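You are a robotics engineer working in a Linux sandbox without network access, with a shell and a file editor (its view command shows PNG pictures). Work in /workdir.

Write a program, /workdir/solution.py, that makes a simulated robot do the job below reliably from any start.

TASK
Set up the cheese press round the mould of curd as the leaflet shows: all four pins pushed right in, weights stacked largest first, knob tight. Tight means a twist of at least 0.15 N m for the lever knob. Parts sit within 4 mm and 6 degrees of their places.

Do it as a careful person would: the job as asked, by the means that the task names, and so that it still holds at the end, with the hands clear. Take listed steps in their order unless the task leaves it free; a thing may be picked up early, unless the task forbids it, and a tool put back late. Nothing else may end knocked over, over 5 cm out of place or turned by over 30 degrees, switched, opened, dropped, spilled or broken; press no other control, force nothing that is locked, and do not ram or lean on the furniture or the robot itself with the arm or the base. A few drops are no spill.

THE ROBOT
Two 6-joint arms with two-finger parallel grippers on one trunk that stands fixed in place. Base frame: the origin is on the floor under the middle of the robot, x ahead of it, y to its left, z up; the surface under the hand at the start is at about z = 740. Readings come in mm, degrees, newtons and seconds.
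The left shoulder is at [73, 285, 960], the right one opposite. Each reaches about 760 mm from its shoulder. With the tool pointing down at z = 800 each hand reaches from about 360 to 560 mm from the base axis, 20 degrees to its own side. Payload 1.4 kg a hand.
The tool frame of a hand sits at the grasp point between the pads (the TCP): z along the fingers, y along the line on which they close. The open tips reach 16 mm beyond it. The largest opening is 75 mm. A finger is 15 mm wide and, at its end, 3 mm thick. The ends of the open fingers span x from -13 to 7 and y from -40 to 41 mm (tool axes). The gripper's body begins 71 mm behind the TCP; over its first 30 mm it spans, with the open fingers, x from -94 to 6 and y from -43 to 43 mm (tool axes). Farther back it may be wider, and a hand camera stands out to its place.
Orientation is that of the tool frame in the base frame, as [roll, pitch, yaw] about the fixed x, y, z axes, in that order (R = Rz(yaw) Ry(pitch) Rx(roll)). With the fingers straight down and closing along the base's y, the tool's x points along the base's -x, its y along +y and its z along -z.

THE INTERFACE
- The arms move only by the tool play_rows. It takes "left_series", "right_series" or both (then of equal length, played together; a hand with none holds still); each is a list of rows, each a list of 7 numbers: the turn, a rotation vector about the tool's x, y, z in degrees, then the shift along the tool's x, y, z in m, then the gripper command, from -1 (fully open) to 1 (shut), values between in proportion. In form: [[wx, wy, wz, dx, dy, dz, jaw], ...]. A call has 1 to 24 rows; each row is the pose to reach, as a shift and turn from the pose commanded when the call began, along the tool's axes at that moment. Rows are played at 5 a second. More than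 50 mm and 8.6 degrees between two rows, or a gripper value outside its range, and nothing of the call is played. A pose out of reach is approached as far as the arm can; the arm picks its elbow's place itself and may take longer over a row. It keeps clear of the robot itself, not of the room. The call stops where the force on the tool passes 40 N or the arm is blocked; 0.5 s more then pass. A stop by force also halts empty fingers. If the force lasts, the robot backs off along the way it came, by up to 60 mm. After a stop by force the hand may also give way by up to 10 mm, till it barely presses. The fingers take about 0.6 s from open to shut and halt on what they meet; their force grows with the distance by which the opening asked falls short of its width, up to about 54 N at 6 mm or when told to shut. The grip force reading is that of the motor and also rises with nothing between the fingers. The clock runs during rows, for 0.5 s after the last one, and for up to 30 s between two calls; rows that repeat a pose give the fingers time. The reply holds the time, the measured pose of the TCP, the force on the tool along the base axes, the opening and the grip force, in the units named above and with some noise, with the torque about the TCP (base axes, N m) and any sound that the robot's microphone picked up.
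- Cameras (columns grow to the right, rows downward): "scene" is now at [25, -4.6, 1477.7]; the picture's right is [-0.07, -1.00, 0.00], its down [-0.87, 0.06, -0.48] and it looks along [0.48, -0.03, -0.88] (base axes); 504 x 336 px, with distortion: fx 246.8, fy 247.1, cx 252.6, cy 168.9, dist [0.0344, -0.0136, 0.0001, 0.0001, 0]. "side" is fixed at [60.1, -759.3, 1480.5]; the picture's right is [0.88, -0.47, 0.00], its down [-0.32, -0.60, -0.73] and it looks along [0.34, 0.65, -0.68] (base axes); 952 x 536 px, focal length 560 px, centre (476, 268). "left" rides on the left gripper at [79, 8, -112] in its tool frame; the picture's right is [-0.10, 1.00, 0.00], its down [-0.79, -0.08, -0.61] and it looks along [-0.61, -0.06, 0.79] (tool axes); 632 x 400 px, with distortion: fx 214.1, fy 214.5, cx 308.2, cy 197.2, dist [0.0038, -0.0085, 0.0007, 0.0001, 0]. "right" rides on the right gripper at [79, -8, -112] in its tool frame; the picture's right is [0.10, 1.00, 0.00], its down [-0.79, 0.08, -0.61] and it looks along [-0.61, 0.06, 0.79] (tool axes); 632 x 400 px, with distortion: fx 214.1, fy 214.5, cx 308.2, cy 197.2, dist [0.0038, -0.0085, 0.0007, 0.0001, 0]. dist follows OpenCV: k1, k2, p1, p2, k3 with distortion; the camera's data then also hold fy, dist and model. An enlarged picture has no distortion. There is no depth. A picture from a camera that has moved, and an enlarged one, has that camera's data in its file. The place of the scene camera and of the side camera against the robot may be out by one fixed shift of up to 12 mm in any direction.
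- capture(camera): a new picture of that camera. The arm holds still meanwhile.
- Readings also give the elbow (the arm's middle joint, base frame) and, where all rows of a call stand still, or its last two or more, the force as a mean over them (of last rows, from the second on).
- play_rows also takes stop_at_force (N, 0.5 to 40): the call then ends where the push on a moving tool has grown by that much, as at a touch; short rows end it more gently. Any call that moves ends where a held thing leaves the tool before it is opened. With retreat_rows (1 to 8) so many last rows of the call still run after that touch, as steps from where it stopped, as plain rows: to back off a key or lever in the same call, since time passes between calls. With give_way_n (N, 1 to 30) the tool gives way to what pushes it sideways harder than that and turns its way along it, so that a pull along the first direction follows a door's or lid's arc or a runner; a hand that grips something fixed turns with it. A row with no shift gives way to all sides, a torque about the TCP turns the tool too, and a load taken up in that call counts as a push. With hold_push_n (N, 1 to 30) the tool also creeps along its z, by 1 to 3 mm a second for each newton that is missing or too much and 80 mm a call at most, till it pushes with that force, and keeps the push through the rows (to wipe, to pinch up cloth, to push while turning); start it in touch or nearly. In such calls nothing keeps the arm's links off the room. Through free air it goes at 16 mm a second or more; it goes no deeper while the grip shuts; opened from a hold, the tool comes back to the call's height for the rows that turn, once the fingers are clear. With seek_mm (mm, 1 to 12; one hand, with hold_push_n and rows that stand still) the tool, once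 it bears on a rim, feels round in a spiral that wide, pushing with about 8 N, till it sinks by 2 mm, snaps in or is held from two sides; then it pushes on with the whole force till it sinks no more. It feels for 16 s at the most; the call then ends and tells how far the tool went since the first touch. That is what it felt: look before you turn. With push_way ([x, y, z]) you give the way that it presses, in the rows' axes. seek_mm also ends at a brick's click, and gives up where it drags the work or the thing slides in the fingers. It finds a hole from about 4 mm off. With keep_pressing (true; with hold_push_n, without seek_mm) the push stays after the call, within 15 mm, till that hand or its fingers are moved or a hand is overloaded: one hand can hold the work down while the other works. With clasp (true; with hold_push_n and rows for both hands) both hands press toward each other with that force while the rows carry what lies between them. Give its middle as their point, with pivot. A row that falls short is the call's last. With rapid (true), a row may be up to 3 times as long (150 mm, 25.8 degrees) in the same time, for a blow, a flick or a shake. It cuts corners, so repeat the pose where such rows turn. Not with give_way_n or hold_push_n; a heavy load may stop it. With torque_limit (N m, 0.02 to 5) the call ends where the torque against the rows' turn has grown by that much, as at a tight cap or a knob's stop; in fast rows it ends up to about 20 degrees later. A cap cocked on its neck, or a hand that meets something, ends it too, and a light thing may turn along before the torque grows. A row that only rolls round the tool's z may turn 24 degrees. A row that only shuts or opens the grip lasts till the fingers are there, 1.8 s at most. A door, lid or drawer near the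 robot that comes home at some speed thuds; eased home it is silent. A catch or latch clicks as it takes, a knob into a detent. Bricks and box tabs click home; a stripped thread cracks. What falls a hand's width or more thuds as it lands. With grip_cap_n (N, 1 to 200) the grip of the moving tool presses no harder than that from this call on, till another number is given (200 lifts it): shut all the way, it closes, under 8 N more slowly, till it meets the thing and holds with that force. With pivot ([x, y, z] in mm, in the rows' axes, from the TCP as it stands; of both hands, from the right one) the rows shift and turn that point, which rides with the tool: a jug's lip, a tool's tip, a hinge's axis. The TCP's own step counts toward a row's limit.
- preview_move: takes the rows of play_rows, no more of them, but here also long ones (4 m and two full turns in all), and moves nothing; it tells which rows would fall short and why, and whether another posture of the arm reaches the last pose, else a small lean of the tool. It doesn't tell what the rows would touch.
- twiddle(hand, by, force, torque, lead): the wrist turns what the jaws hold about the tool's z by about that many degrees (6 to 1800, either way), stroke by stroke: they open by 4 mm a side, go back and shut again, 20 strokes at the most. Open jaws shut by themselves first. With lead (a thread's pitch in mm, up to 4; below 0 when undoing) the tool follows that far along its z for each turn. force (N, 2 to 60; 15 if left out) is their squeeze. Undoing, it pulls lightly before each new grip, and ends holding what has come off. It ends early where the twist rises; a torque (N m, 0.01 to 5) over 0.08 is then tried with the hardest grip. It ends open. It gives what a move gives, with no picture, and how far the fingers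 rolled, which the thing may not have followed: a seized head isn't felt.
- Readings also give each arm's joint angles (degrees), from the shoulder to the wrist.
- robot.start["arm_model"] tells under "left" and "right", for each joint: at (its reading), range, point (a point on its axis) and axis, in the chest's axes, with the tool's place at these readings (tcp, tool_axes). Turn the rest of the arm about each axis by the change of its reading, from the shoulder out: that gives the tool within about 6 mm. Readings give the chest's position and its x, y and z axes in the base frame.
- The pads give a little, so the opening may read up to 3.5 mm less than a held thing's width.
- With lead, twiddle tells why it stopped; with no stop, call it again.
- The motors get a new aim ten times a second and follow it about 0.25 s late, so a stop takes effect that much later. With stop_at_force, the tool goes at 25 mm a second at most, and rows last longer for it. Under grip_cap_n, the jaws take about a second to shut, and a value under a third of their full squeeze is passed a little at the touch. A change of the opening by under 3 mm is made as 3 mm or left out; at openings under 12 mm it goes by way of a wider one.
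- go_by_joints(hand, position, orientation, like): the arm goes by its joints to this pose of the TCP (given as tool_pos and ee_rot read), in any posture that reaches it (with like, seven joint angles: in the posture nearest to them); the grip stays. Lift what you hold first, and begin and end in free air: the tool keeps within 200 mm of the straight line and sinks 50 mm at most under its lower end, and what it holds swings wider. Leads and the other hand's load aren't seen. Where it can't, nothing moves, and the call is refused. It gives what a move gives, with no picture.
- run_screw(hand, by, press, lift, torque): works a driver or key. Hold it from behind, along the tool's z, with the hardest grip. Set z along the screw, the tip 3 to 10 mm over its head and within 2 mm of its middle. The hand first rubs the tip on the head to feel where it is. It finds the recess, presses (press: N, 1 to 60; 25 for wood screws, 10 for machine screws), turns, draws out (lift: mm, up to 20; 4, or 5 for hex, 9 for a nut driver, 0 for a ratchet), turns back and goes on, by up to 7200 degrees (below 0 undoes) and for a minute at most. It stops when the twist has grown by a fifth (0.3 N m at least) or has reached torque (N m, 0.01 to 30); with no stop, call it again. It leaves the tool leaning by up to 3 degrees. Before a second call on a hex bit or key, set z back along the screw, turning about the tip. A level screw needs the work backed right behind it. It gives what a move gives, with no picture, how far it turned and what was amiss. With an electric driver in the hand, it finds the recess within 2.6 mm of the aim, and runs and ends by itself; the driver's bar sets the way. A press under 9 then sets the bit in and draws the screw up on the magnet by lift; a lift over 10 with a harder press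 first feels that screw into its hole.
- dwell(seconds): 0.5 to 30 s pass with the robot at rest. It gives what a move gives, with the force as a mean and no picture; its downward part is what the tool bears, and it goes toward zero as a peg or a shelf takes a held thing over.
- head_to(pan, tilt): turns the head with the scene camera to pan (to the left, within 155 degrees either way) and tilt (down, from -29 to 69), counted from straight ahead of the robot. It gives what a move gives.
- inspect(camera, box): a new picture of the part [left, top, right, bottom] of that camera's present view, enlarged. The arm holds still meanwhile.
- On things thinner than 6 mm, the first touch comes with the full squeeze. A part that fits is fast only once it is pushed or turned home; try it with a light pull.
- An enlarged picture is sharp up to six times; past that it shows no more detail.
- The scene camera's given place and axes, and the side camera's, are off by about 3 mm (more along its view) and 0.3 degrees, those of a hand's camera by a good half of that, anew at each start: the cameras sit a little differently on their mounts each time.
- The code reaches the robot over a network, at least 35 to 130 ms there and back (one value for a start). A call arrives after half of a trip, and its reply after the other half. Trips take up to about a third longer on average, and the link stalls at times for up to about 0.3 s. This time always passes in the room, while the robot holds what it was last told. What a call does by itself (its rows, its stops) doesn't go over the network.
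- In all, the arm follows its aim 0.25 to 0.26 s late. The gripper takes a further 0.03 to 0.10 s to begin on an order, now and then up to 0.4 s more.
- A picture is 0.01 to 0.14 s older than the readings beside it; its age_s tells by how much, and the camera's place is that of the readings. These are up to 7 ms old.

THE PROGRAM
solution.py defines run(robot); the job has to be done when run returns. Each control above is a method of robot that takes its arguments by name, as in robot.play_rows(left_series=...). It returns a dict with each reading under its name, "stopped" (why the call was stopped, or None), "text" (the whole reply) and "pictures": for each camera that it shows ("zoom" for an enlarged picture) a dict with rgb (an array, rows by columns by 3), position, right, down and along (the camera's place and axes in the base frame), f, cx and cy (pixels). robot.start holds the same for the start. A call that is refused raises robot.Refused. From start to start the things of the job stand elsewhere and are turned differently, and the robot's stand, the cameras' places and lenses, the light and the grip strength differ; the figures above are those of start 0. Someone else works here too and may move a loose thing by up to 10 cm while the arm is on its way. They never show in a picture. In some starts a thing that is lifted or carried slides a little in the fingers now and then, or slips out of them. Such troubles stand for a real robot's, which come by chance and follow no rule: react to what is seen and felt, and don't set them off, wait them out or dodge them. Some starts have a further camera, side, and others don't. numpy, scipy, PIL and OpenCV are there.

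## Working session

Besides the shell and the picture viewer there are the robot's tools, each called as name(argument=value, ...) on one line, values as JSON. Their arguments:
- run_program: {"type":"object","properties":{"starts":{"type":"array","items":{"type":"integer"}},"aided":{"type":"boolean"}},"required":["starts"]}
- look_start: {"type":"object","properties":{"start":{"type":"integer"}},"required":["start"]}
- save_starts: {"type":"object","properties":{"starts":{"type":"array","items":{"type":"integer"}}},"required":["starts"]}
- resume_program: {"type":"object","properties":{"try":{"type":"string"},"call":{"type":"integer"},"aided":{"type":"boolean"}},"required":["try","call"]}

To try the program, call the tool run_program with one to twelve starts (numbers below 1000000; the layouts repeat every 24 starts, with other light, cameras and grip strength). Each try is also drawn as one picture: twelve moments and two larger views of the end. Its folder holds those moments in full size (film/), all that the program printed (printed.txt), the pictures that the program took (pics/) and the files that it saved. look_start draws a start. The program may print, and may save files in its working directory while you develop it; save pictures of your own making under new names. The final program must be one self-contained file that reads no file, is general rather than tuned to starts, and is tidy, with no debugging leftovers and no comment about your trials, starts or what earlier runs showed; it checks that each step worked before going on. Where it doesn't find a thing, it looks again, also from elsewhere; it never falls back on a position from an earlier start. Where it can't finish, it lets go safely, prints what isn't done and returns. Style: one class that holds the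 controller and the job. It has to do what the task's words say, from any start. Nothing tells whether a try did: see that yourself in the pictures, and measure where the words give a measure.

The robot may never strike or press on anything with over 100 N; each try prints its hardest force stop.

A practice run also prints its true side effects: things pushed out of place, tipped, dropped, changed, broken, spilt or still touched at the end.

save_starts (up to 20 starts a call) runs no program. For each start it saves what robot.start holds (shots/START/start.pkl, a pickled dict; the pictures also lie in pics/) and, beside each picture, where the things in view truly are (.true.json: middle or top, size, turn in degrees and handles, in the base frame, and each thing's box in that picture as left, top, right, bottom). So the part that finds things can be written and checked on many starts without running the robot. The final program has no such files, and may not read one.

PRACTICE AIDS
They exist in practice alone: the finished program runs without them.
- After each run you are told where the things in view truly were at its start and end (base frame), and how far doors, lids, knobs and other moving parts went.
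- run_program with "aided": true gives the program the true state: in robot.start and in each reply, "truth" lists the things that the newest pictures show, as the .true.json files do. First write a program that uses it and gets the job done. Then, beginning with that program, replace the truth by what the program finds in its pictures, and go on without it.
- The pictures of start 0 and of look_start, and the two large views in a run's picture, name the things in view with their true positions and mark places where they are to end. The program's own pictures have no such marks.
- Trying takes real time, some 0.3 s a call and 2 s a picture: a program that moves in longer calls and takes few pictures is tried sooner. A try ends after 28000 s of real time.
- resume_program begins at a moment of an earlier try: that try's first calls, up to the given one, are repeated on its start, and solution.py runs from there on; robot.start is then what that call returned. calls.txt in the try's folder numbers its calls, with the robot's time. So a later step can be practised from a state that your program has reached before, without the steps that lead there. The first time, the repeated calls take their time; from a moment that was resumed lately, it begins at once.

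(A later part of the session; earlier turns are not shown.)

```bash
cd /workdir && cat src/e_plan.py
```

```text
# ------------------------------------------------------------------------------------------- planning

PAD = np.array([1.0, 0.0, 12.0])  # the point of the tool that is put on the line where the pads meet a part
HOVER, KNOB_OPENING = 55.0, 54.0
ROUND = ("pan", "mould", "follower", "plunger", "knob", *WEIGHTS)
PIN_ALONG_Y = turn(Z * 90)
# For a part that has toppled: the angles about its x at which it can lie, the height and width at which to pinch it,
# and the lean from which it drops back on its underside.
TUMBLES = {kind: Record(angles=angles, height=height, width=width, lean=lean) for kind, angles, height, width, lean in [
    ("mould", [90], 60, 3, 30), ("follower", [123], 30, 34, 45), ("bar", [90], 9, 18, 45), ("plunger", [90], 55, 20, 0),
    ("lever", [90, -90], 10, 20, 30), ("knob", [80, 180], 21, 32, 0),
    *[(name, [90], 6, 2 * radius, 45) for name, radius in WEIGHTS.items()]]}


def hand_spheres(arm, opening):
    """Spheres (centre and radius) that cover a hand, its wrist and its camera, with more room the farther back."""
    rows = [(x, y, -86, 18) for x in (-77, -55, -33, -11) for y in (-26, 0, 26)]
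    rows += [(-44, 0, -125, 33), (-44, 0, -166, 38), (87, 8 * arm.side, -122, 20)]
    rows += [(x, x * arm.side / 11, -120, 8) for x in (0, 20, 40, 60)]
    for z in (14.7, 11.5, 8, 4, 0, -5, -11, -18, -27, -38, -50, -62):
        low, radius = np.interp(z, FINGER[:, 0], FINGER[:, 1]), np.interp(z, FINGER[:, 0], FINGER[:, 2]) / 2
        rows += [(x, side * (opening / 2 + radius), z, radius)
                 for x in np.linspace(low + radius, 6 - radius, 4) for side in (-1, 1)]
    rows = np.array(rows, float)
    rows[:, 3] += 0.04 * (16 - rows[:, 2])
    return rows


def part_spheres(form, place):
    """Points that outline a part at a pose, as spheres without size."""
    points = np.vstack(form.edges[:, :3])
    _, first = np.unique(np.round(points / max(form.radius / 8, 6)), axis=0, return_index=True)
    return np.c_[carry(place, points[first]), np.zeros(len(first))]


def gaps_between(things, centres, radii, reach=30.0):
    """The least gap between each set of spheres and the things, up to reach."""
    points, radii = centres.reshape(-1, 3).T.copy(), np.broadcast_to(radii, centres.shape[:-1]).ravel()
    gaps, low, high = np.full(len(radii), reach), points.min(1), points.max(1)
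    for thing in things:
        form, middle, back = thing.form, carry(thing.pose, thing.form.centre), inverse(thing.pose)
        if np.linalg.norm(middle - np.clip(middle, low, high)) < form.radius + radii.max() + reach:
            local = back[:3, :3] @ points + back[:3, 3:]
            outside = np.maximum(form.low[:, None] - local, local - form.high[:, None]).max(0)
            near = np.flatnonzero(outside - radii < gaps)
            if len(near):
                gaps[near] = np.minimum(gaps[near], distance(form, local[:, near].T) - radii[near])
    return gaps.reshape(centres.shape[:-1]).min(-1)


def room_for(arm, angles, spheres, things):
    """The least gap that an arm keeps from the things, the table and its own upper arm, at each set of angles."""
    tools, joints, axes = chain(arm, angles)
    centres = tools[:, :3, :3] @ spheres[:, :3].T + tools[:, :3, 3:]
    upper, offsets = joints[:, 2] - joints[:, 1], centres - joints[:, 1, :, None]
    along = np.clip(upper[:, None] @ offsets / arm.links[1] ** 2, 0, 1)
    own = (np.linalg.norm(offsets - along * upper[..., None], axis=1) - spheres[:, 3] - 50).min(1)
    forearm = [joints[:, 2] + share * (joints[:, 3] - joints[:, 2]) for share in (0.4, 0.7, 1.0)]
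    centres = np.concatenate([centres, np.stack([*forearm, joints[:, 4] + 55 * axes[:, 4]], 2)], 2).swapaxes(1, 2)
    radii = np.r_[spheres[:, 3], 50, 50, 50, 46]
    return np.min([own, (centres[..., 2] - TABLE - radii).min(1), gaps_between(things, centres, radii)], 0)


def strain(arm, angles):
    """A cost for postures near joint limits, a straight elbow or a folded wrist; endless beyond them."""
    spare, angles = leeway(arm, angles), np.nan_to_num(angles)
    return np.where(spare < 5, np.inf, 8 / np.maximum(spare - 3, 1) + (np.maximum(55 - angles[..., 2], 0) / 22) ** 2
                    + (angles[..., 4] / 55) ** 4)


def rate(arm, tools, ways, lengths, openings, things):
    """The cost of each tool pose for a hand that backs straight away from it, against its way, by the lengths."""
    spheres = np.unique(np.vstack([hand_spheres(arm, opening) for opening in np.atleast_1d(openings)]), axis=0)
    tools = np.repeat(tools[:, None], len(lengths), 1)
    tools[..., :3, 3] -= np.reshape(ways, (-1, 1, 3)) * np.array(lengths, float)[:, None]
    angles = angles_for(arm, tools)
    cost = strain(arm, angles).max(1)
    for k in range(len(lengths)):
        fine = np.flatnonzero(cost < np.inf)
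        if len(fine):
            _, first, same = np.unique(angles[fine, k].round(1), axis=0, return_index=True, return_inverse=True)
            room = room_for(arm, angles[fine[first], k], spheres, things)[same.ravel()]
            cost[fine] += np.where(room < 1, np.inf, (2.0 if k else 1.0) / np.maximum(room, 1))
    return cost


def hold_at(low, heading, tilt):
    """The tool pose that puts the pads over a point, with the fingertips just down to its height."""
    lift = 4 * np.cos(np.radians(tilt)) + 5 * abs(np.sin(np.radians(tilt)))
    return aim(np.add(low, lift * Z), heading, tilt) @ pose(-PAD)


def toppled(part):
    return part.kind in TUMBLES and part.pose[2, 2] < 0.8


def grasps_of(part):
    """The ways to take a part as it lies: tool poses in its axes, with the widths, the opening and their costs.

    The costs are shaken up after each mishap with the part, so that other ways get their turn.
    """
    kind, around, tilts = part.kind, range(0, 360, 15), range(-20, 51, 5)
    if toppled(part):
        height, width = TUMBLES[kind].height, TUMBLES[kind].width
        across, tilts, opening = part.pose[:3, 0 if kind in ROUND else 2], range(-55, 56, 5), min(width + 24, 75)
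        spots = [(carry(part.pose, (side, 0, height)) - 5 * Z, bearing(across) + k, width, 0)
                 for side in ((-40.5, 40.5) if kind == "mould" else (0,)) for k in (-90, 90)]
    elif kind in ("pan", "mould"):
        radius, height = (56.5, 11 + 2 * (part.mishaps % 2)) if kind == "pan" else (40.5, 50)
        spots = [(turn(Z * heading) @ Y * radius * side + Z * height, heading, 3, 0)
                 for heading in around for side in (-1, 1)]
        opening = 30
    elif kind in ("bar", "lever"):
        width, tilts = 50 if kind == "bar" else 16, range(-45, 51, 5)
        spots = [((x, 0, height), heading, width, abs(x) / 25 + height / 8)
                 for x in (-30, -15, 0, 15, 30) for heading in (0, 180) for height in (4, 8)]
        opening = width + 22
    elif kind == "frame":
        spots = [((x, 0, height), heading, 42 if heading % 180 == 0 else 24, (x < 0) * 3 + (heading % 180 == 0))
                 for x in POSTS for height in (85, 115) for heading in (90, 270, 0, 180)]
        spots += [((x, 0, 190), heading, 30, (x < 0) * 3 + 1.5) for x in POSTS for heading in (0, 180)]
        opening, tilts = 70, range(0, 81, 10)
    elif kind == "pin":
        low = carry(part.pose, (-31.5, 0, 0)) - 6.2 * Z
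        spots, opening = [(low, bearing(part.pose[:, 0]) + k, 16, 0) for k in (0, 180)], 32
    else:
        width, height = dict(follower=(34, 24), plunger=(20, 55), knob=(30.5, 15)).get(kind) or (2 * WEIGHTS[kind], 2.5)
        around = range(0, 360, 60) if kind == "knob" else around
        spots, opening = [((0, 0, height), heading, width, 0) for heading in around], min(width + 22, 75)
    rows = [(hold_at(low, heading, tilt), width, cost + (0 if kind == "frame" else ((tilt - 20) / 35) ** 2))
            for low, heading, width, cost in spots for tilt in tilts]
    tools, widths, costs = map(np.array, zip(*rows))
    costs += np.random.default_rng(part.mishaps).uniform(0, 0.6 * max(part.mishaps - 1, 0), len(costs))
    return Record(tools=inverse(part.pose) @ tools if kind == "pin" or toppled(part) else tools, widths=widths,
                  costs=costs, opening=opening)


def seat(goals, way=-Z, depth=0.0):
    """A place for a part: the poses that will do, the way in, and how far before its end the part meets a rim."""
    return Record(goals=np.array(goals), way=np.array(way, float), depth=depth)


def alike(kind, place):
    """The poses of a part that look the same as this one."""
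    period = 15 if kind in ROUND else 180 if kind == "bar" else 360
    return [place @ upright((0, 0, 0), yaw) for yaw in range(0, 360, period)]


def leg_costs(arm, grasps, target, things, openings, wanted=True):
    """For each grasp, the least cost of coming to a seat with it and leaving, and the goal that gives it."""
    costs = np.full((len(target.goals), len(grasps.tools)), np.inf)
    wanted = np.broadcast_to(wanted, costs.shape)
    if wanted.any():
        lengths = (0, target.depth / 2 + 10, target.depth + 25)
        costs[wanted] = rate(arm, (target.goals[:, None] @ grasps.tools)[wanted], target.way, lengths, openings, things)
    return costs.min(0), costs.argmin(0)


def pick_costs(arm, part, grasps, things, way=-Z):
    return grasps.costs + leg_costs(arm, grasps, seat([part.pose], way, HOVER - 25), [*things, part], grasps.opening)[0]


def in_seat(part, target):
    """Whether a part is in a seat or on its rim."""
    offset = target.goals[0][:3, 3] - part.pose[:3, 3]
    short = offset @ target.way
    return -6 < short < target.depth + 14 and np.linalg.norm(offset - short * target.way) < 15


def best_carry(arms, part, target, things):
    """The cheapest arm and grasp that take a part from where it lies to a seat, or None."""
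    grasps, seated, best = grasps_of(part), in_seat(part, target) and not toppled(part), None
    ways = (part.pose @ grasps.tools)[:, :3, 2]
    ways = ways if toppled(part) else np.broadcast_to(target.way if seated else -Z, ways.shape)
    for arm in arms:
        picks = pick_costs(arm, part, grasps, things, ways)
        places, goals = leg_costs(arm, grasps, target, things, grasps.widths[0] + np.array([0, 12]), picks < np.inf)
        k = (picks + places).argmin()
        if picks[k] + places[k] < (best.cost if best else np.inf):
            best = Record(arm=arm, cost=picks[k] + places[k], grasp=grasps.tools[k], way=ways[k], width=grasps.widths[k],
                          opening=grasps.opening, goal=target.goals[goals[k]], seated=seated)
    return best


def copy_at(thing, place):
    return Record(**{**vars(thing), "pose": place})


def surroundings(part, point):
    """Points that span what a close look at a point of a part should show."""
    return carry(part.pose, point) + 0.75 * min(part.form.radius, 40) * np.vstack([np.eye(3), -np.eye(3)])


def free_spots(part, things, on_table, room):
    """Poses in which a part can lie on the table with room about it."""
    yaws = [0] if part.kind in ROUND else range(-90, 90 if part.kind == "bar" else 270, 30)
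    spots = np.array([upright((x, y, TABLE), yaw) for x in range(240, 620, 30) for y in range(-690, 700, 30)
                      for yaw in yaws]) @ lying(part.kind)
    points = np.einsum("nij,mj->nmi", spots[:, :3, :3], part_spheres(part.form, pose())[:, :3]) + spots[:, None, :3, 3]
    fine = on_table(points).all(1)
    return spots[fine][gaps_between(things, points[fine], 0.0, 40.0) > room]


def best_relay(arms, part, target, things, spots, later=None):
    """The cheapest carry to a spot from which the part can go on to its seat, among the things as they are later."""
    if not len(spots):
        return None
    laid, later = copy_at(part, resting(part.kind, (0, 0), 0)), later or things
    first, second = grasps_of(part), grasps_of(laid)
    there, onward = np.full((2, len(spots)), np.inf)
    for arm in arms:
        seats = leg_costs(arm, second, target, later, second.widths[0] + np.array([0, 12]))[0] if target else 0
        swung = [upright(spot[:3, 3], bearing(part.pose[:, 0]) + bearing(spot[:3, 3] - arm.base)
                         - bearing(part.pose[:3, 3] - arm.base)) for spot in spots] if part.kind in ROUND else spots
        for total, places, grasps, costs in ((there, swung, first, pick_costs(arm, part, first, things)),
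                                             (onward, spots, second, second.costs + seats)):
            for k in np.flatnonzero(costs < costs.min() + 2.5):
                np.minimum(total, costs[k] + strain(arm, angles_for(arm, places @ grasps.tools[k])), out=total)
    guess = there + onward + np.linalg.norm(spots[:, :3, 3] - part.pose[:3, 3], axis=1) / 500
    best = None
    for _ in range(25):
        k = guess.argmin()
        if guess[k] >= (best.cost - 1.0 if best else np.inf):
            break
        plan = best_carry(arms, part, seat(alike(part.kind, spots[k])), things)
        rest = plan and best_carry(arms, copy_at(part, spots[k]), target or seat([spots[k]]), later)
        if rest and plan.cost + rest.cost < (best.cost if best else np.inf):
            best, plan.cost = plan, plan.cost + rest.cost
        guess += 0.6 * (np.linalg.norm(spots[:, :3, 3] - spots[k, :3, 3], axis=1) < 50)
        guess[k] = np.inf
    return best


def best_spot(arm, things, spots):
    """The pose in which an arm can best lay down what it holds, or None."""
    nearest = np.argsort(np.linalg.norm(spots[:, :3, 3] - arm.held.pose[:3, 3], axis=1))[:400]
    goals = np.array([goal for spot in spots[nearest] for goal in alike(arm.held.kind, spot)[::3]]).reshape(-1, 4, 4)
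    costs = rate(arm, goals @ inverse(arm.in_hand), -Z, (0, HOVER), arm.width + 12, things)
    return goals[(costs + np.linspace(0, 1, len(costs))).argmin()] if (costs < np.inf).any() else None


def best_righting(arms, part, things, spots, direct=False):
    """The carry that sets a toppled part upright or nearly so, or else lays it where the next carry can."""
    places = [place for spot in spots for place in alike(part.kind, spot)[::2]]
    places = np.random.default_rng(part.mishaps).permutation(np.reshape(places, (-1, 4, 4)))[:300]
    tumble, sign = TUMBLES[part.kind], 1 if part.kind in ROUND else np.sign(part.pose[2, 1])
    for lean in range(0, tumble.lean + 1, 15):
        plan = best_carry(arms, part, seat(places @ pose(Z * lean / 6) @ lying(part.kind, sign * lean)), things)
        if plan:
            return plan
    lean = max(tumble.angles[0], angle_between(part.pose[:3, 2], Z) - 75)
    for goal in () if direct else places[:60] @ lying(part.kind, sign * lean):
        plan = best_carry(arms, part, seat([goal]), things)
        if plan and plan.cost < 8 and best_righting(arms, copy_at(part, goal), things, spots, True):
            return plan
    return None


def frame_ways(start, stand):
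    """Lists of poses that take the frame to its stand: it is shifted first if it has to be turned round."""
    yaw = bearing(start[:, 0])
    change, shift = wrap(bearing(stand[:, 0]) - yaw), stand[:3, 3] - start[:3, 3]
    shares = np.linspace(0, 1, int(np.linalg.norm(shift) / 20) + 2)
    if abs(change) < 45:
        return [np.array([upright(start[:3, 3] + share * shift, yaw + share * change) for share in shares])]
    return [np.array([upright(start[:3, 3] + share * shift, yaw) for share in shares]
                     + [upright(stand[:3, 3], yaw + angle) for angle in np.linspace(0, total, int(abs(total) / 8) + 2)[1:]])
            for total in (change, change - 360 * np.sign(change)) if abs(total) < 215]


def frame_gaps(places, thing):
    """How near the frame's base comes to a thing at each of its places."""
    base = np.array([(x, y, 8) for x in np.linspace(-160, 160, 17) for y in np.linspace(-75, 75, 9)])
    return gaps_between([thing], np.einsum("nij,mj->nmi", places[:, :3, :3], base) + places[:, None, :3, 3], 0.0, 40.0)


def best_stand(arms, frame, things, movable):
    """Where the frame should stand for the hands to reach all of it, at little cost in clearing the way."""
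    stands = np.array([frame.pose] + [upright((x, y, TABLE), yaw) for x in range(385, 510, 15)
                                      for y in range(-150, 340, 15) for yaw in range(-120, -59, 10)])
    needs = [[aim((AXIS, 0, 255), heading, tilt) for heading in (0, 180) for tilt in (28, 35, 42)]] * 3
    needs += [[aim((x, -95, z + 5), 90, tilt) for tilt in (32, 42)] for x, z in HOLES]
    needs += [[aim((120, 0, 305), heading, tilt) for heading in range(0, 181, 30) for tilt in (25, 35)]] * 2
    farther = pose(12 * X) @ stands[:, None]
    cost = sum(np.min([strain(arm, angles_for(arm, farther @ tools)).min(1) for arm in arms], 0) for tools in needs)
    cost += np.r_[0, 2 + np.linalg.norm(stands[1:, :3, 3] - frame.pose[:3, 3], axis=1) / 200]
    cost += np.abs(wrap(np.degrees(np.arctan2(stands[:, 1, 0], stands[:, 0, 0])) + 90)) / 40
    best = Record(cost=np.inf)
    for k in np.argsort(cost):
        if cost[k] >= best.cost:
            break
        way = np.vstack(frame_ways(frame.pose, stands[k]))
        gaps = [(thing, frame_gaps(way, thing)) for thing in things]
        blocking = [thing for thing, gap in gaps if gap.min() < min(18, gap[0] - 1) or gap[-1] < min(28, gap[0] - 1)]
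        total = cost[k] + sum(1 + thing.form.radius / 200 if thing.kind in movable else np.inf for thing in blocking)
        if total < best.cost:
            best = Record(cost=total, pose=stands[k], way=way, blocking=blocking)
    return best if best.cost < np.inf else None


def screened(arms, part, things, screen):
    """Whether a further thing would make a part much harder to pick up."""
    grasps = grasps_of(part)
    free, behind = [min(pick_costs(arm, part, grasps, around).min() for arm in arms) for around in (things, [*things, screen])]
    return behind > free + 1.5


def best_haul(arms, frame, stand, things):
    """The arm and grasp that take the frame farthest toward its stand, with the poses that it goes through."""
    grasps, best = grasps_of(frame), None
    picks = frame.pose @ grasps.tools
    for arm, way in itertools.product(arms, frame_ways(frame.pose, stand)):
        costs = grasps.costs + rate(arm, picks, picks[:, :3, 2], (0, 20, HOVER + 20), grasps.opening, [*things, frame])
        for k in np.flatnonzero(costs < np.inf):
            tools = way @ grasps.tools[k]
            along = rate(arm, tools, tools[:, :3, 2], (0, HOVER), grasps.opening, things)
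            angles = angles_for(arm, tools)
            leads = torques(arm, angles, 9.81 * MASS["frame"] * Z, carry(inverse(grasps.tools[k]), MASS_CENTRE["frame"]))
            along += (np.abs(leads / STIFFNESS).max(1) / 10.5) ** 8
            along[leeway(arm, angles - [0, 4, 3, 11, 0, 0]) < 2] = np.inf
            along = np.maximum.accumulate(along)
            left = len(way) - 1 - np.arange(len(way))
            total = costs[k] + along + 4 * (left > 0) + 0.5 * left
            total[:min(3, len(way) - 1)] = np.inf
            if total.min() < (best.cost if best else np.inf):
                best = Record(arm=arm, cost=total.min(), grasp=grasps.tools[k], way=picks[k, :3, 2], width=grasps.widths[k],
                              opening=grasps.opening, places=way[:total.argmin() + 1], seated=False)
    return best


def best_stroke(arms, knob, things):
    """The arm and the tool poses, in the knob's place, of the longest stroke that turns it clockwise."""
    best = Record(gain=0)
    for arm, tilt in itertools.product(arms, range(20, 41, 5)):
        tools = np.array([hold_at(Z * 15, heading, tilt) for heading in range(180, -180, -8)])
        costs = rate(arm, pose(knob.pose[:3, 3]) @ tools, -Z, (0, -7, 30), KNOB_OPENING, things)
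        for first, count in itertools.product(range(len(tools)), range(6, 20)):
            gain = count - 1.5 * costs[first:first + count].max() if first + count <= len(tools) else 0
            if gain > best.gain:
                best = Record(gain=gain, arm=arm, tools=tools[first:first + count])
    return best if best.gain else None


def seat_of(name, parts):
    """Where the leaflet puts a part."""
    frame, lever = parts["frame"].pose, parts["lever"].pose
    if name.startswith("pin"):
        x, z = HOLES[int(name[3:])]
        face = -25 if z < 170 else -15
        return seat([frame @ pose((x, face + 21.5, z), PIN_ALONG_Y)], frame[:3, 1], 71.5 + face)
    if name in WEIGHTS or name == "knob":
        height = THREAD_START if name == "knob" else LEVER_HEIGHT + 12 * list(WEIGHTS).index(name)
        return seat(alike(name, lever @ pose((SPINDLE, 0, height))), -lever[:3, 2], 82 - height)
    parent, offset, depth = dict(
        pan=("frame", (AXIS, 0, BASE_TOP), 6.4), mould=("pan", (0, 0, 4), 5), follower=("mould", (0, 0, 40), 30),
        bar=("frame", (AXIS, 0, SHOULDER), POST_TOP - SHOULDER), plunger=("frame", (AXIS, 0, 106), 46),
        lever=("frame", (POSTS[0] - PIVOT, 0, 179.5), POST_TOP - 179.5))[name]
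    return seat(alike(name, parts[parent].pose @ pose(offset)), -Z, depth)


def lying(kind, tumble=0):
    """The pose of a part on level ground at the origin, tumbled by an angle about its x."""
    rotation = turn(Y * 4.3 if kind == "pin" else X * tumble)
    return pose(-Z * (SHAPES[kind].edges[:, :3] @ rotation[2]).min(), rotation)


def resting(kind, position, yaw):
    """The pose in which a part is laid on the table."""
    return upright((*position[:2], TABLE), yaw) @ lying(kind)


def line(arm, start, end, step=12.0):
    """Joint angles that take the tool straight from one pose to another."""
    length, angle = apart(start, end)
    count = int(max(length / step, angle * 3 / step)) + 1
    return angles_for(arm, np.array([between(start, end, k / count) for k in range(1, count + 1)]))


def marks(arm, angles):
    """Three points that ride with the tool and tell how far it moves."""
    return tool_at(arm, angles)[..., :3, :] @ np.array([(0, 0, 0, 1), (0, 0, -250, 1), (200, 0, 0, 1)]).T


def spread_out(arm, corners, step):
    """Joint angles along straight lines through corners, with the tool moving by about step from one to the next."""
    dense = np.vstack([np.linspace(a, b, 30, endpoint=False) for a, b in zip(corners, corners[1:])] + [corners[-1]])
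    gone = np.r_[0, np.cumsum(np.linalg.norm(np.diff(marks(arm, dense), axis=0), axis=1).max(1) + 1e-6)]
    stops = np.linspace(0, gone[-1], int(gone[-1] / step) + 2)
    return np.array([np.interp(stops, gone, column) for column in dense.T]).T


def route(arm, start, goal, spheres, things, level, seed):
    """Corners of a free way between two postures, or None; level is a direction of the tool to keep upward."""
    ends = np.array([start, goal])
    tight = room_for(arm, ends, spheres, things)

    def crowding(angles):
        away = np.linalg.norm(marks(arm, angles)[:, None] - marks(arm, ends), axis=2).max(2)
        room, wanted = room_for(arm, angles, spheres, things), (tight - 1.5 + 0.15 * away).min(1)
        tipped = level is not None and tool_at(arm, angles)[:, 2, :3] @ level < np.cos(np.radians(15))
        return np.where((room < np.minimum(wanted, 10)) | tipped, np.inf, np.maximum(np.minimum(wanted, 24) - room, 0))

    def crowding_along(a, b):
        return crowding(spread_out(arm, [a, b], 22)).max()

    if crowding_along(start, goal) < 2:
        return ends
    rng, count = np.random.default_rng(seed), 400
    tools = tool_at(arm, start + np.clip(rng.uniform(-0.4, 1.4, (count, 1)), 0, 1) * (goal - start))
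    rise = rng.uniform(0, 1, (count, 1)) ** 1.5 * np.maximum(1150 - tools[:, 2:3, 3], 80)
    inward = (arm.base - tools[:, :3, 3]) * (1, 1, 0) * rng.uniform(-0.1, 0.45, (count, 1)) * np.minimum(rise / 80, 1)
    back = tools[:, :3, 2] * np.maximum(rng.uniform(-200, 130, (count, 1)), 0)
    tools[:, :3, 3] += rise * (Z + rng.normal(size=(count, 3)) * (0.2, 0.2, 0)) + inward - back
    nodes = angles_for(arm, tools) + rng.normal(size=(count, 6)) * rise / 50 * (level is None)
    aside = [turn(Z * (heading + 20 * seed)) @ (1, 0, 0.2 * seed) for heading in range(0, 360, 60) if seed]
    near = [shifted(end, length * way) for end in tool_at(arm, ends) for way in (Z, -end[:3, 2], *aside)
            for length in (50, 110, 180)]
    nodes = np.vstack([angles_for(arm, near), nodes])
    nodes = nodes[leeway(arm, nodes) > 3]
    nodes = np.vstack([ends, nodes[crowding(nodes) < 1 + 4 * seed][:90 + 20 * seed]]) if len(nodes) else ends
    lengths = np.linalg.norm((nodes[:, None] - nodes) * (2, 2, 2, 1, 1, 0.5), axis=2)
    costs, tried, best, least = 5 + lengths + lengths ** 2 / 30, set(), None, np.inf
    while len(tried) < 500 + 300 * seed:
        (_, bound, *_), before = dijkstra(costs, indices=0, return_predecessors=True)
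        if bound * (1.1 + len(tried) / 100) >= least:
            break
        way = [1]
        while way[0] > 0:
            way.insert(0, before[way[0]])
        for i, j in {(min(pair), max(pair)) for pair in zip(way, way[1:])} - tried:
            costs[i, j] = costs[j, i] = costs[i, j] + 15 * crowding_along(nodes[i], nodes[j])
            tried.add((i, j))
        if costs[way[:-1], way[1:]].sum() < least:
            best, least = way, costs[way[:-1], way[1:]].sum()
    if best is None:
        return None
    for corner in best[1:-1]:
        k = best.index(corner)
        if crowding_along(nodes[best[k - 1]], nodes[best[k + 1]]) < 2:
            best.remove(corner)
    return nodes[best]
```

```bash
cd /workdir && cat dev.py build.py mk.sh t60.py t61.py ov.sh lg.sh dl.sh d8.py; ls runs | tail -30; df -h /workdir /tmp
```

```text
import pickle,time,os,traceback,glob,sys
from PIL import Image
np.set_printoptions(precision=1,suppress=True,linewidth=200)
NAMES={'press frame':'frame','whey pan':'pan','cheese mould':'mould','follower disc':'follower','guide bar':'bar','plunger rod':'plunger','press lever':'lever','steel pin':'pin','black weight':'black','red weight':'red','green weight':'green','yellow weight':'yellow','lever knob':'knob'}
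T0=time.time(); LOG=open('log.txt','w',buffering=1)
import builtins
def log(*a): builtins.print('[%d %.0f]'%(Spy.n,time.time()-T0),*a,file=LOG)
class Spy:
    n=0; truth=None; t=0; last=None
    def __init__(s,r): s.r=r; s.start=r.start; s.Refused=r.Refused; Spy.t=r.start.get('time_s')
    def __getattr__(s,k):
        def f(**kw):
            r=getattr(s.r,k)(**kw); Spy.n+=1; Spy.t=r.get('time_s',Spy.t)
            if 'left_force' in r: Spy.last={k:v for k,v in r.items() if k!='pictures'}
            if r.get('pictures') and 'truth' in r: Spy.truth=r['truth']
            if r.get('stopped') or 'out of reach' in r.get('text',''): log('STOPPED',r.get('stopped'),[l for l in r['text'].split('\n') if not l.startswith(('left_','right_','chest','head','time'))])
            for l in r.get('text','').split('\n'):
                if 'sound' in l.lower() or 'heard' in l.lower(): log('SOUND',l[:200])
            return r
        return f
def overlay(view,things,screens,k=1.5):
    im=cv2.resize(np.clip(view.rgb,0,255).astype(np.uint8),None,fx=k,fy=k,interpolation=cv2.INTER_CUBIC)
    e=visible_edges(view,things,screens,gap=3)
    for p,c in zip(e.pixel,e.contrast):
        q=np.round((p+.5)*k-.5).astype(int); im[q[1]:q[1]+1,q[0]:q[0]+1]=(0,255,0) if c.any() else (255,0,255)
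    return cv2.resize(im,(948,600))
def wrap_method(name,after=None,before=None):
    global log
    old=getattr(CheesePress,name)
    def f(self,*a,**k):
        b=before and before(self,*a,**k)
        r=old(self,*a,**k)
        try: after and after(self,r,b,*a,**k)
        except Exception as e: log('DEVERR',name,repr(e))
        return r
    f.__name__=name; setattr(CheesePress,name,f)
def slim(t): return Record(kind=t.kind,name=getattr(t,'name',t.kind),pose=t.pose.copy(),mounted=getattr(t,'mounted',False))
def rel(t):
    f=[u for u in Spy.truth if u['name']=='press frame']
    return carry(inverse(upright((*f[0]['centre'][:2],740),f[0]['yaw'])),t['centre']) if f else t['centre']
def pre_look(self,arm,*a,**k):
    for t in self.things: t.seen=0; t.support=0
    return self.tool(arm),arm.held and arm.in_hand.copy(),[slim(t) for t in self.things if t.kind not in UNMODELLED]
ML=[]
wrap_method('match',lambda s,r,b,*a:ML.append('%d/%.2f'%(r[0],r[1]/max(r[0],1))))
def post_look(self,r,b,arm,focus=None,spots=(),seated=False,width=1.0):
    if len(ML)>1: log('PRINT RELOOK',ML)
    ML.clear()
    views,(hand,)=r; shown=[t for t in self.things if t.kind not in UNMODELLED]
    Image.fromarray(np.hstack([overlay(v,shown,[hand]) for v in views[-3:]] if len(views)<4 else [overlay(v,shown,[hand]) for v in (views[0],views[1],views[3])])).save('L%04d.jpg'%Spy.n,quality=88)
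    pickle.dump(dict(views=[Record(**{**vars(v),'rgb':v.rgb.astype(np.uint8),'slopes':{}}) for v in views],hand=hand.pose,opening=arm.opening,before=b,things=[slim(t) for t in shown],held=arm.held and arm.held.name,truth=Spy.truth,link=arm.link),open('L%04d.pkl'%Spy.n,'wb'))
    m='look %s hand %s %s'%(arm.name[0],hand.pose[:3,3]-b[0][:3,3],turn_of(hand.pose@inverse(b[0])))
    if arm.held: d=arm.in_hand@inverse(b[1]); m+=' held %s %s'%(carry(d,PAD)-PAD,turn_of(d))
    if focus: o=[t for t in b[2] if t.name==focus.name][0]; m+=' focus %s %s'%(focus.pose[:3,3]-o.pose[:3,3],turn_of(focus.pose@inverse(o.pose)))
    if seated and Spy.truth: m+=' TRUE %s est %s'%([(rel(t),t['tilt']) for t in Spy.truth if NAMES[t['name']]==focus.kind and t['centre'][2]>765][-1:],carry(inverse(self.parts['frame'].pose),carry(focus.pose,focus.form.centre)))
    log(m,' '.join('%s:%d/%.2f'%(getattr(t,'name',t.kind)[:4],t.seen,t.support) for t in shown if t.kind=='frame' or t is focus or t is arm.held))
wrap_method('look',post_look,pre_look)
wrap_method('grip',lambda s,r,b,part,plan:log('gripped',part.name,plan.arm.name,'opening',plan.arm.opening,'width',plan.width,'cost %.1f'%plan.cost,'tilt %.0f'%angle_between(s.tool(plan.arm)[:3,2],-Z),'q',plan.arm.motor.round()))
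QUIET=[1]
wrap_method('run_up',lambda s,r,b,arm,tool,way:QUIET[0] or log('  run_up',carry(tool,PAD)-carry(s.tool(arm),PAD),turn_of(tool@inverse(s.tool(arm))),'m %.2f'%arm.drag.mean[12]))
def st(s,arm,target): return 'short %.1f lat %s F %s'%(s.short_of(arm.held,target),((carry(arm.held.pose,target.leads)-carry(target.goal,target.leads))@target.across.T).ravel(),np.array(Spy.last[arm.name+'_force']))+' rot %s'%turn_of(arm.held.pose@inverse(target.goal))
wrap_method('feed',lambda s,r,b,arm,target,aside:log(' fed',st(s,arm,target)))
def tg(s,arm): return s.aim_at(arm.held,arm.held.pose)
def near(s,arm): return arm.held and arm.held.kind!='frame' and apart(tg(s,arm).goal,arm.held.pose)[0]<100
wrap_method('plunge',lambda s,r,b,arm,*a:near(s,arm) and log('   plunged depth',tg(s,arm).depth,st(s,arm,tg(s,arm))),lambda s,arm,*a:near(s,arm) and log('   gate',st(s,arm,tg(s,arm))))
wrap_method('travel',lambda s,r,b,arm,tool,*a:log('travel',arm.name,tool[:3,3].round(),'miss',tool[:3,3]-s.tool(arm)[:3,3],'m %.2f'%arm.drag.mean[12]))
wrap_method('leave_seated',lambda s,r,b,*a:log('SEATED',b.name,s.sits_right(b),'short %.1f'%s.short_of(b,s.aim_at(b,b.pose))),lambda s,arm,*a:arm.held)
wrap_method('find',lambda s,r,b,part,*a:log('FOUND',part.name,part.pose[:3,3],part.pose[:3,2],'TRUE',[(t['centre'],t['tilt']) for t in Spy.truth or [] if NAMES[t['name']]==part.kind]),lambda s,part,*a:log('FIND',part.name,part.pose is not None and part.pose[:3,3]))
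wrap_method('look_at_knob',lambda s,r,b,*a:log('knob gap %.1f'%r))
wrap_method('haul',lambda s,r,b,frame,plan:log('HAULED',frame.pose[:2,3],bearing(frame.pose[:,0]),'wanted',plan.places[-1][:2,3],bearing(plan.places[-1][:,0])))
wrap_method('rub',lambda s,r,b,arm,target,*a:log('   rubbed',st(s,arm,target)),lambda s,arm,target,*a:log('   stuck %.1f'%s.short_of(arm.held,target)))
def save(job,tag):
    d={k:v for k,v in vars(job).items() if k!='robot'}
    for v in [job.head]+[a.lens for a in job.arms]:
        if v: v.slopes={}
    pickle.dump((Spy.n,d),open('S%04d_%s.pkl'%(Spy.n,tag),'wb')); log('==== state',tag,'t',Spy.t)
def begin(robot,state=None):
    robot=Spy(robot)
    if not state: return CheesePress(robot)
    job=CheesePress.__new__(CheesePress); Spy.n,d=pickle.load(open(state,'rb')); vars(job).update(d); job.robot=robot
    for t in [*job.parts.values(),*job.fixtures]: t.form=SHAPES.get(t.kind,t.form); vars(t).setdefault('mishaps',0); [vars(t).setdefault(k,False) for k in('lost','askew')]; vars(t).setdefault('refuted',[])
    job.table=getattr(job.table,'lines',job.table)
    return job
def world(job): log('WORLD',' '.join('%s(%.0f,%.0f,%.0f)'%(t.kind,*carry(t.pose,t.form.centre)[:2],bearing(t.pose[:,0])) for t in job.things))
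def print(*a):
    tb=sys.exc_info()[2]; log('PRINT',*a,tb and '@'+'/'.join(f.name for f in traceback.extract_tb(tb) if f.name!='f') or '')
log('wall',time.strftime('%H:%M:%S'),'cpus',os.cpu_count(),os.getcwd())
class Halt(Exception): pass
def go(robot,state=None,stop=None):
    job=begin(robot,state); P=CheesePress.persist
    def persist(self,step,*parts):
        tag=parts[0].name if parts else step.__name__
        if step==self.tighten: tag='tighten'
        elif (state and step==self.survey) or (parts and parts[0].mounted): return True
        if tag in('frame','pan'): world(self)
        if parts: save(self,tag)
        if tag==stop: raise Halt
        return P(self,step,*parts)
    CheesePress.persist=persist
    try: job.work()
    except Halt: pass
    except Exception: log(traceback.format_exc())
    import resource; log('RSS',resource.getrusage(0).ru_maxrss//1024,'cpu %.0f'%time.process_time(),'t',Spy.t)
    return job
_views=CheesePress.table_views
def table_views(self):
    v=_views(self)
    if self.table is not None: pickle.dump(dict(views=[Record(**{**vars(x),'rgb':x.rgb.astype(np.uint8),'slopes':{}}) for x in v],things=[slim(t) for t in self.things if t.kind!='stranger'],table=self.table,truth=Spy.truth),open('T%04d.pkl'%Spy.n,'wb'))
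    return v
CheesePress.table_views=table_views
JL=open('joints.pkl','wb')
_play=CheesePress.play
def play(self,arm,commands,**k):
    m0=arm.motor.copy(); r=_play(self,arm,commands,**k)
    pickle.dump(dict(n=Spy.n,arm=arm.name,m0=m0,cmds=np.array(commands),m1=angles_for(arm.read,self.read_pose(r,arm)),drag=arm.drag.mean.copy(),F=r[arm.name+'_force'],M=r[arm.name+'_moment'],t=r['time_s'],q=r[arm.name+'_joint angles'],op=r[arm.name+'_opening']),JL); JL.flush()
    return r
CheesePress.play=play
_note=CheesePress.note
def note(self,reply,mover=None,path=()):
    if mover: pickle.dump(dict(want=path[-1].copy()),JL)
    return _note(self,reply,mover,path)
CheesePress.note=note
_search=search
def search(views,kind,known,table,dropped=False):
    r=_search(views,kind,known,table,dropped)
    if dropped:
        pickle.dump(dict(views=[Record(**{k:v for k,v in {**vars(x),'rgb':x.rgb.astype(np.uint8),'slopes':{}}.items() if k!='shares'}) for x in views],kind=kind,known=[Record(kind=t.kind,pose=t.pose,form=t.form if t.kind in('hand','stranger') else None) for t in known],floors=[Record(lines=table)],truth=Spy.truth),open('W%04d.pkl'%Spy.n,'wb'))
        log('  searched',kind,len(views),[(int(100*x.score),*carry(x.pose,x.form.centre).astype(int).tolist(),int(angle_between(x.pose[:3,2],Z))) for x in r[:3]])
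    return r
wrap_method('search_seat',lambda s,r,b,part:log('  seat',[int(100*x.score) for x in r]))
wrap_method('push_home',lambda s,r,b,*a:log('  pushed'))
import sys,glob
parts=[open(f).read() for f in sorted(glob.glob('/workdir/src/*.py'))]
src=''.join(parts)
for f in sys.argv[1:]: src+='\n\n'+open(f).read()
open('/workdir/solution.py','w').write(src); compile(src,'solution.py','exec'); print(src.count('\n'),'lines')
#!/bin/bash
# usage: mk.sh [state.pkl|-] [stop]
s=${1:--}; [ "$s" = "-" ] && s=None || s="'/workdir/$s'"
echo "def run(robot): go(robot,$s,'$2')" > /workdir/d2.py
cd /workdir && python build.py dev.py d2.py
from lib import *
def load(f):
    L=pickle.load(open(f,'rb'))
    for v in L['views']: v.rgb=v.rgb.astype(np.float32); v.slopes={}
    for t in L['things']+L['before'][2]: t.form=SHAPES[t.kind]
    L['H']=Record(kind='hand',form=hand_shape(L['opening']),pose=L['hand'])
    return L
if __name__=='__main__':
    ims=[]
    L0=load('runs/048_start148/L0286.pkl'); p0=[t for t in L0['before'][2] if t.name=='pin2'][0]
    for n in (286,288):
        L=load('runs/048_start148/L%04d.pkl'%n); v=L['views'][0]; p=[t for t in L['things'] if t.name=='pin2'][0]
        c=project(v,p.pose[:3,3][None])[0][0]; crop=(c[0]-45,c[1]-45,c[0]+75,c[1]+40)
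        ims.append(draw(v,L['things'],[L['H']],7,crop))
        p.pose=p0.pose; ims.append(draw(v,L['things'],[L['H']],7,crop))
    W=Image.new('RGB',(1680,1190))
    for k,i in enumerate(ims): W.paste(i,(k%2*840,k//2*595))
    W.save('v/a.png')
from t60 import *
import re
cases=[]
for d in sorted(glob.glob('runs/04[368]_*')):
    lines=open(d+'/log.txt').read().split('\n'); cur=[]
    for i,l in enumerate(lines):
        m=re.match(r'\[(\d+) \d+\] look (\w).*focus \[(.*?)\] \[(.*?)\].* (pin\d):(\d+)/([\d.]+)',l)
        if m and 'TRUE' not in l and 'held' not in l: cur.append((int(m[1]),m[5],float(m[7]),np.array(m[3].split(),float)))
        elif 'gripped pin' in l:
            h=re.search(r'held \[(.*?)\]',lines[i+1]) or re.search(r'held \[(.*?)\]',lines[i+2])
            if h and cur: cases.append((d,cur,np.array(h[1].split(),float),l.split()[4]))
            cur=[]
        elif 'travel' in l or 'FIND' in l: cur=[]
pickle.dump(cases,open('/tmp/pins.pkl','wb'))
al=[]
for d,cur,h,side in cases:
    L=pickle.load(open(d+'/L%04d.pkl'%cur[0][0],'rb')); p=[t for t in L['before'][2] if t.name==cur[0][1]][0]
    racked=p.pose[2,3]>748; a=[float(c[3]@p.pose[:3,0]) for c in cur]
    al.append((racked,sum(a),h[0],cur[0][2],cur[-1][2]))
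    if abs(sum(a))>3.5 or abs(h[0])>3: print(d[5:],cur[0][0],cur[0][1],'racked' if racked else 'table',np.round(a,1),[c[2] for c in cur],h)
al=np.array(al)
for r in (1,0): x=al[al[:,0]==r]; print(r,len(x),x.mean(0),x.std(0),x.min(0))
#!/bin/bash
for d in runs/$1_*; do echo "## $d"; grep -E "PRINT|STOPPED|SOUND|HAULED|SEATED .* False|Trouble|Error|RSS|DEVERR|FOUND" $d/log.txt | sed -e 's/array//g' -e 's/  */ /g' -e 's/\[ /[/g' -e 's/ \]/]/g' -e 's/; the commanded pose.*//' -e 's/@persist.persist\?//' | grep -v "torque grew" | cut -c1-${W:-170}; done
#!/bin/bash
# lg.sh RUN [grep -v patterns]
for d in runs/$1_*; do echo "## $d"; grep -v -E "travel|wall${2:+|$2}" $d/log.txt | sed -e 's/array//g' -e 's/  */ /g' -e 's/\[ /[/g' -e 's/ \]/]/g' | cut -c1-${W:-200}; done
#!/bin/bash
for d in runs/$1_*; do echo "## $d"; grep -E "DROP|FOUND|PRINT|LAID|RESULT .* False|Error|STOPPED" $d/log.txt | grep -v "slipped out\|looked for anew" | sed -e 's/array//g' -e 's/  */ /g' -e 's/\[ /[/g' -e 's/ \]/]/g' -e 's/; the commanded pose.*//' -e 's/@persist.persist\?//' -e 's/\.0\([],]\)/\1/g' -e 's/^\[\([0-9]*\) [0-9]*\]/\1/' -e 's/PRINT Mishap://' | cut -c1-${W:-150}; done
def run(robot):
    job=begin(robot); job.survey(); world(job)
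    rng=np.random.default_rng(int(abs(job.parts['frame'].pose[1,3])*1000))
    names=['pin0','pin3','knob','plunger','follower','mould','pan','bar','lever','black','red','green','yellow','knob','lever']
    for name in list(dict.fromkeys(rng.permutation(names)))[:6]:
        part=job.parts[name]; todo=[1]
        def step(part):
            job.set_upright(part)
            spots=free_spots(part,job.others(part),job.on_table,32)
            spots=spots[(np.abs(spots[:,1,3]-job.parts['frame'].pose[1,3])<480)&(spots[:,0,3]>300)]
            spots=spots[rng.permutation(len(spots))[:8]]
            plan=best_carry(job.arms,part,seat([g for s in spots for g in alike(part.kind,s)[::3]]),job.others(part))
            if not plan: raise Trouble('no plan')
            job.take(part,plan); arm=plan.arm
            if todo:
                todo.pop(); base=rng.random()<0.35 and part.form.radius<60
                for k in range(200):
                    h=rng.uniform(40,220); goal=shifted(plan.goal,h*Z)
                    if base and k<150: goal[:2,3]=carry(job.parts['frame'].pose,(rng.uniform(100,140),rng.uniform(-45,45),0))[:2]; goal[2,3]+=30
                    tool=goal@inverse(arm.in_hand); t=rng.uniform(-45,45)
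                    tool=about(tool[:3,3],t*(tool[:3,0] if part.kind in('bar','lever') else tool[:3,1])*(part.kind!='mould'))@tool
                    q=angles_for(arm,tool)
                    if leeway(arm,q)>10 and room_for(arm,q[None],job.spheres(arm),job.others(part))[0]>25: break
                job.travel(arm,tool); log('DROP',name,'h %.0f tilt %.0f base %d'%(h,t,base),carry(part.pose,part.form.centre))
                if part.kind in('pan','mould'): job.rest(arm,8,grip_cap_n=1)
                held=arm.held; arm.held=None; arm.jaw=1-min(arm.width+10,75)/37.5
                job.slide(arm,shifted(tool,(*rng.normal(size=2)*10,15)),free=False,grip_cap_n=200); arm.jaw=1; arm.held=held; job.rest(arm,5)
            job.lay(arm,plan.goal); job.look(arm,part); log('LAID',name,'%.2f'%part.support,[(t['centre'],t['tilt']) for t in Spy.truth if NAMES[t['name']]==part.kind][:4])
        try:
            ok=job.persist(step,part); log('RESULT',name,ok)
            if not ok:
                job.persist(job.stand_clear)
                if part.lost: part.lost=False; part.pose=None
        except Exception: log(traceback.format_exc()); break
    job.persist(job.stand_clear); job.table_views()
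ATTEMPTS=4
043_start129
043_start130
043_start131
044_start11
045_start131
046_start132
046_start133
046_start134
046_start135
046_start136
046_start137
046_start138
046_start139
046_start140
046_start141
046_start142
046_start143
047_start140
048_start144
048_start145
048_start146
048_start147
048_start148
048_start149
048_start150
048_start151
048_start152
048_start153
048_start154
048_start164
Filesystem      Size  Used Avail Use% Mounted on
/dev/vda        252G   23G   59G  29% /
/dev/vda        252G   23G   59G  29% /
```

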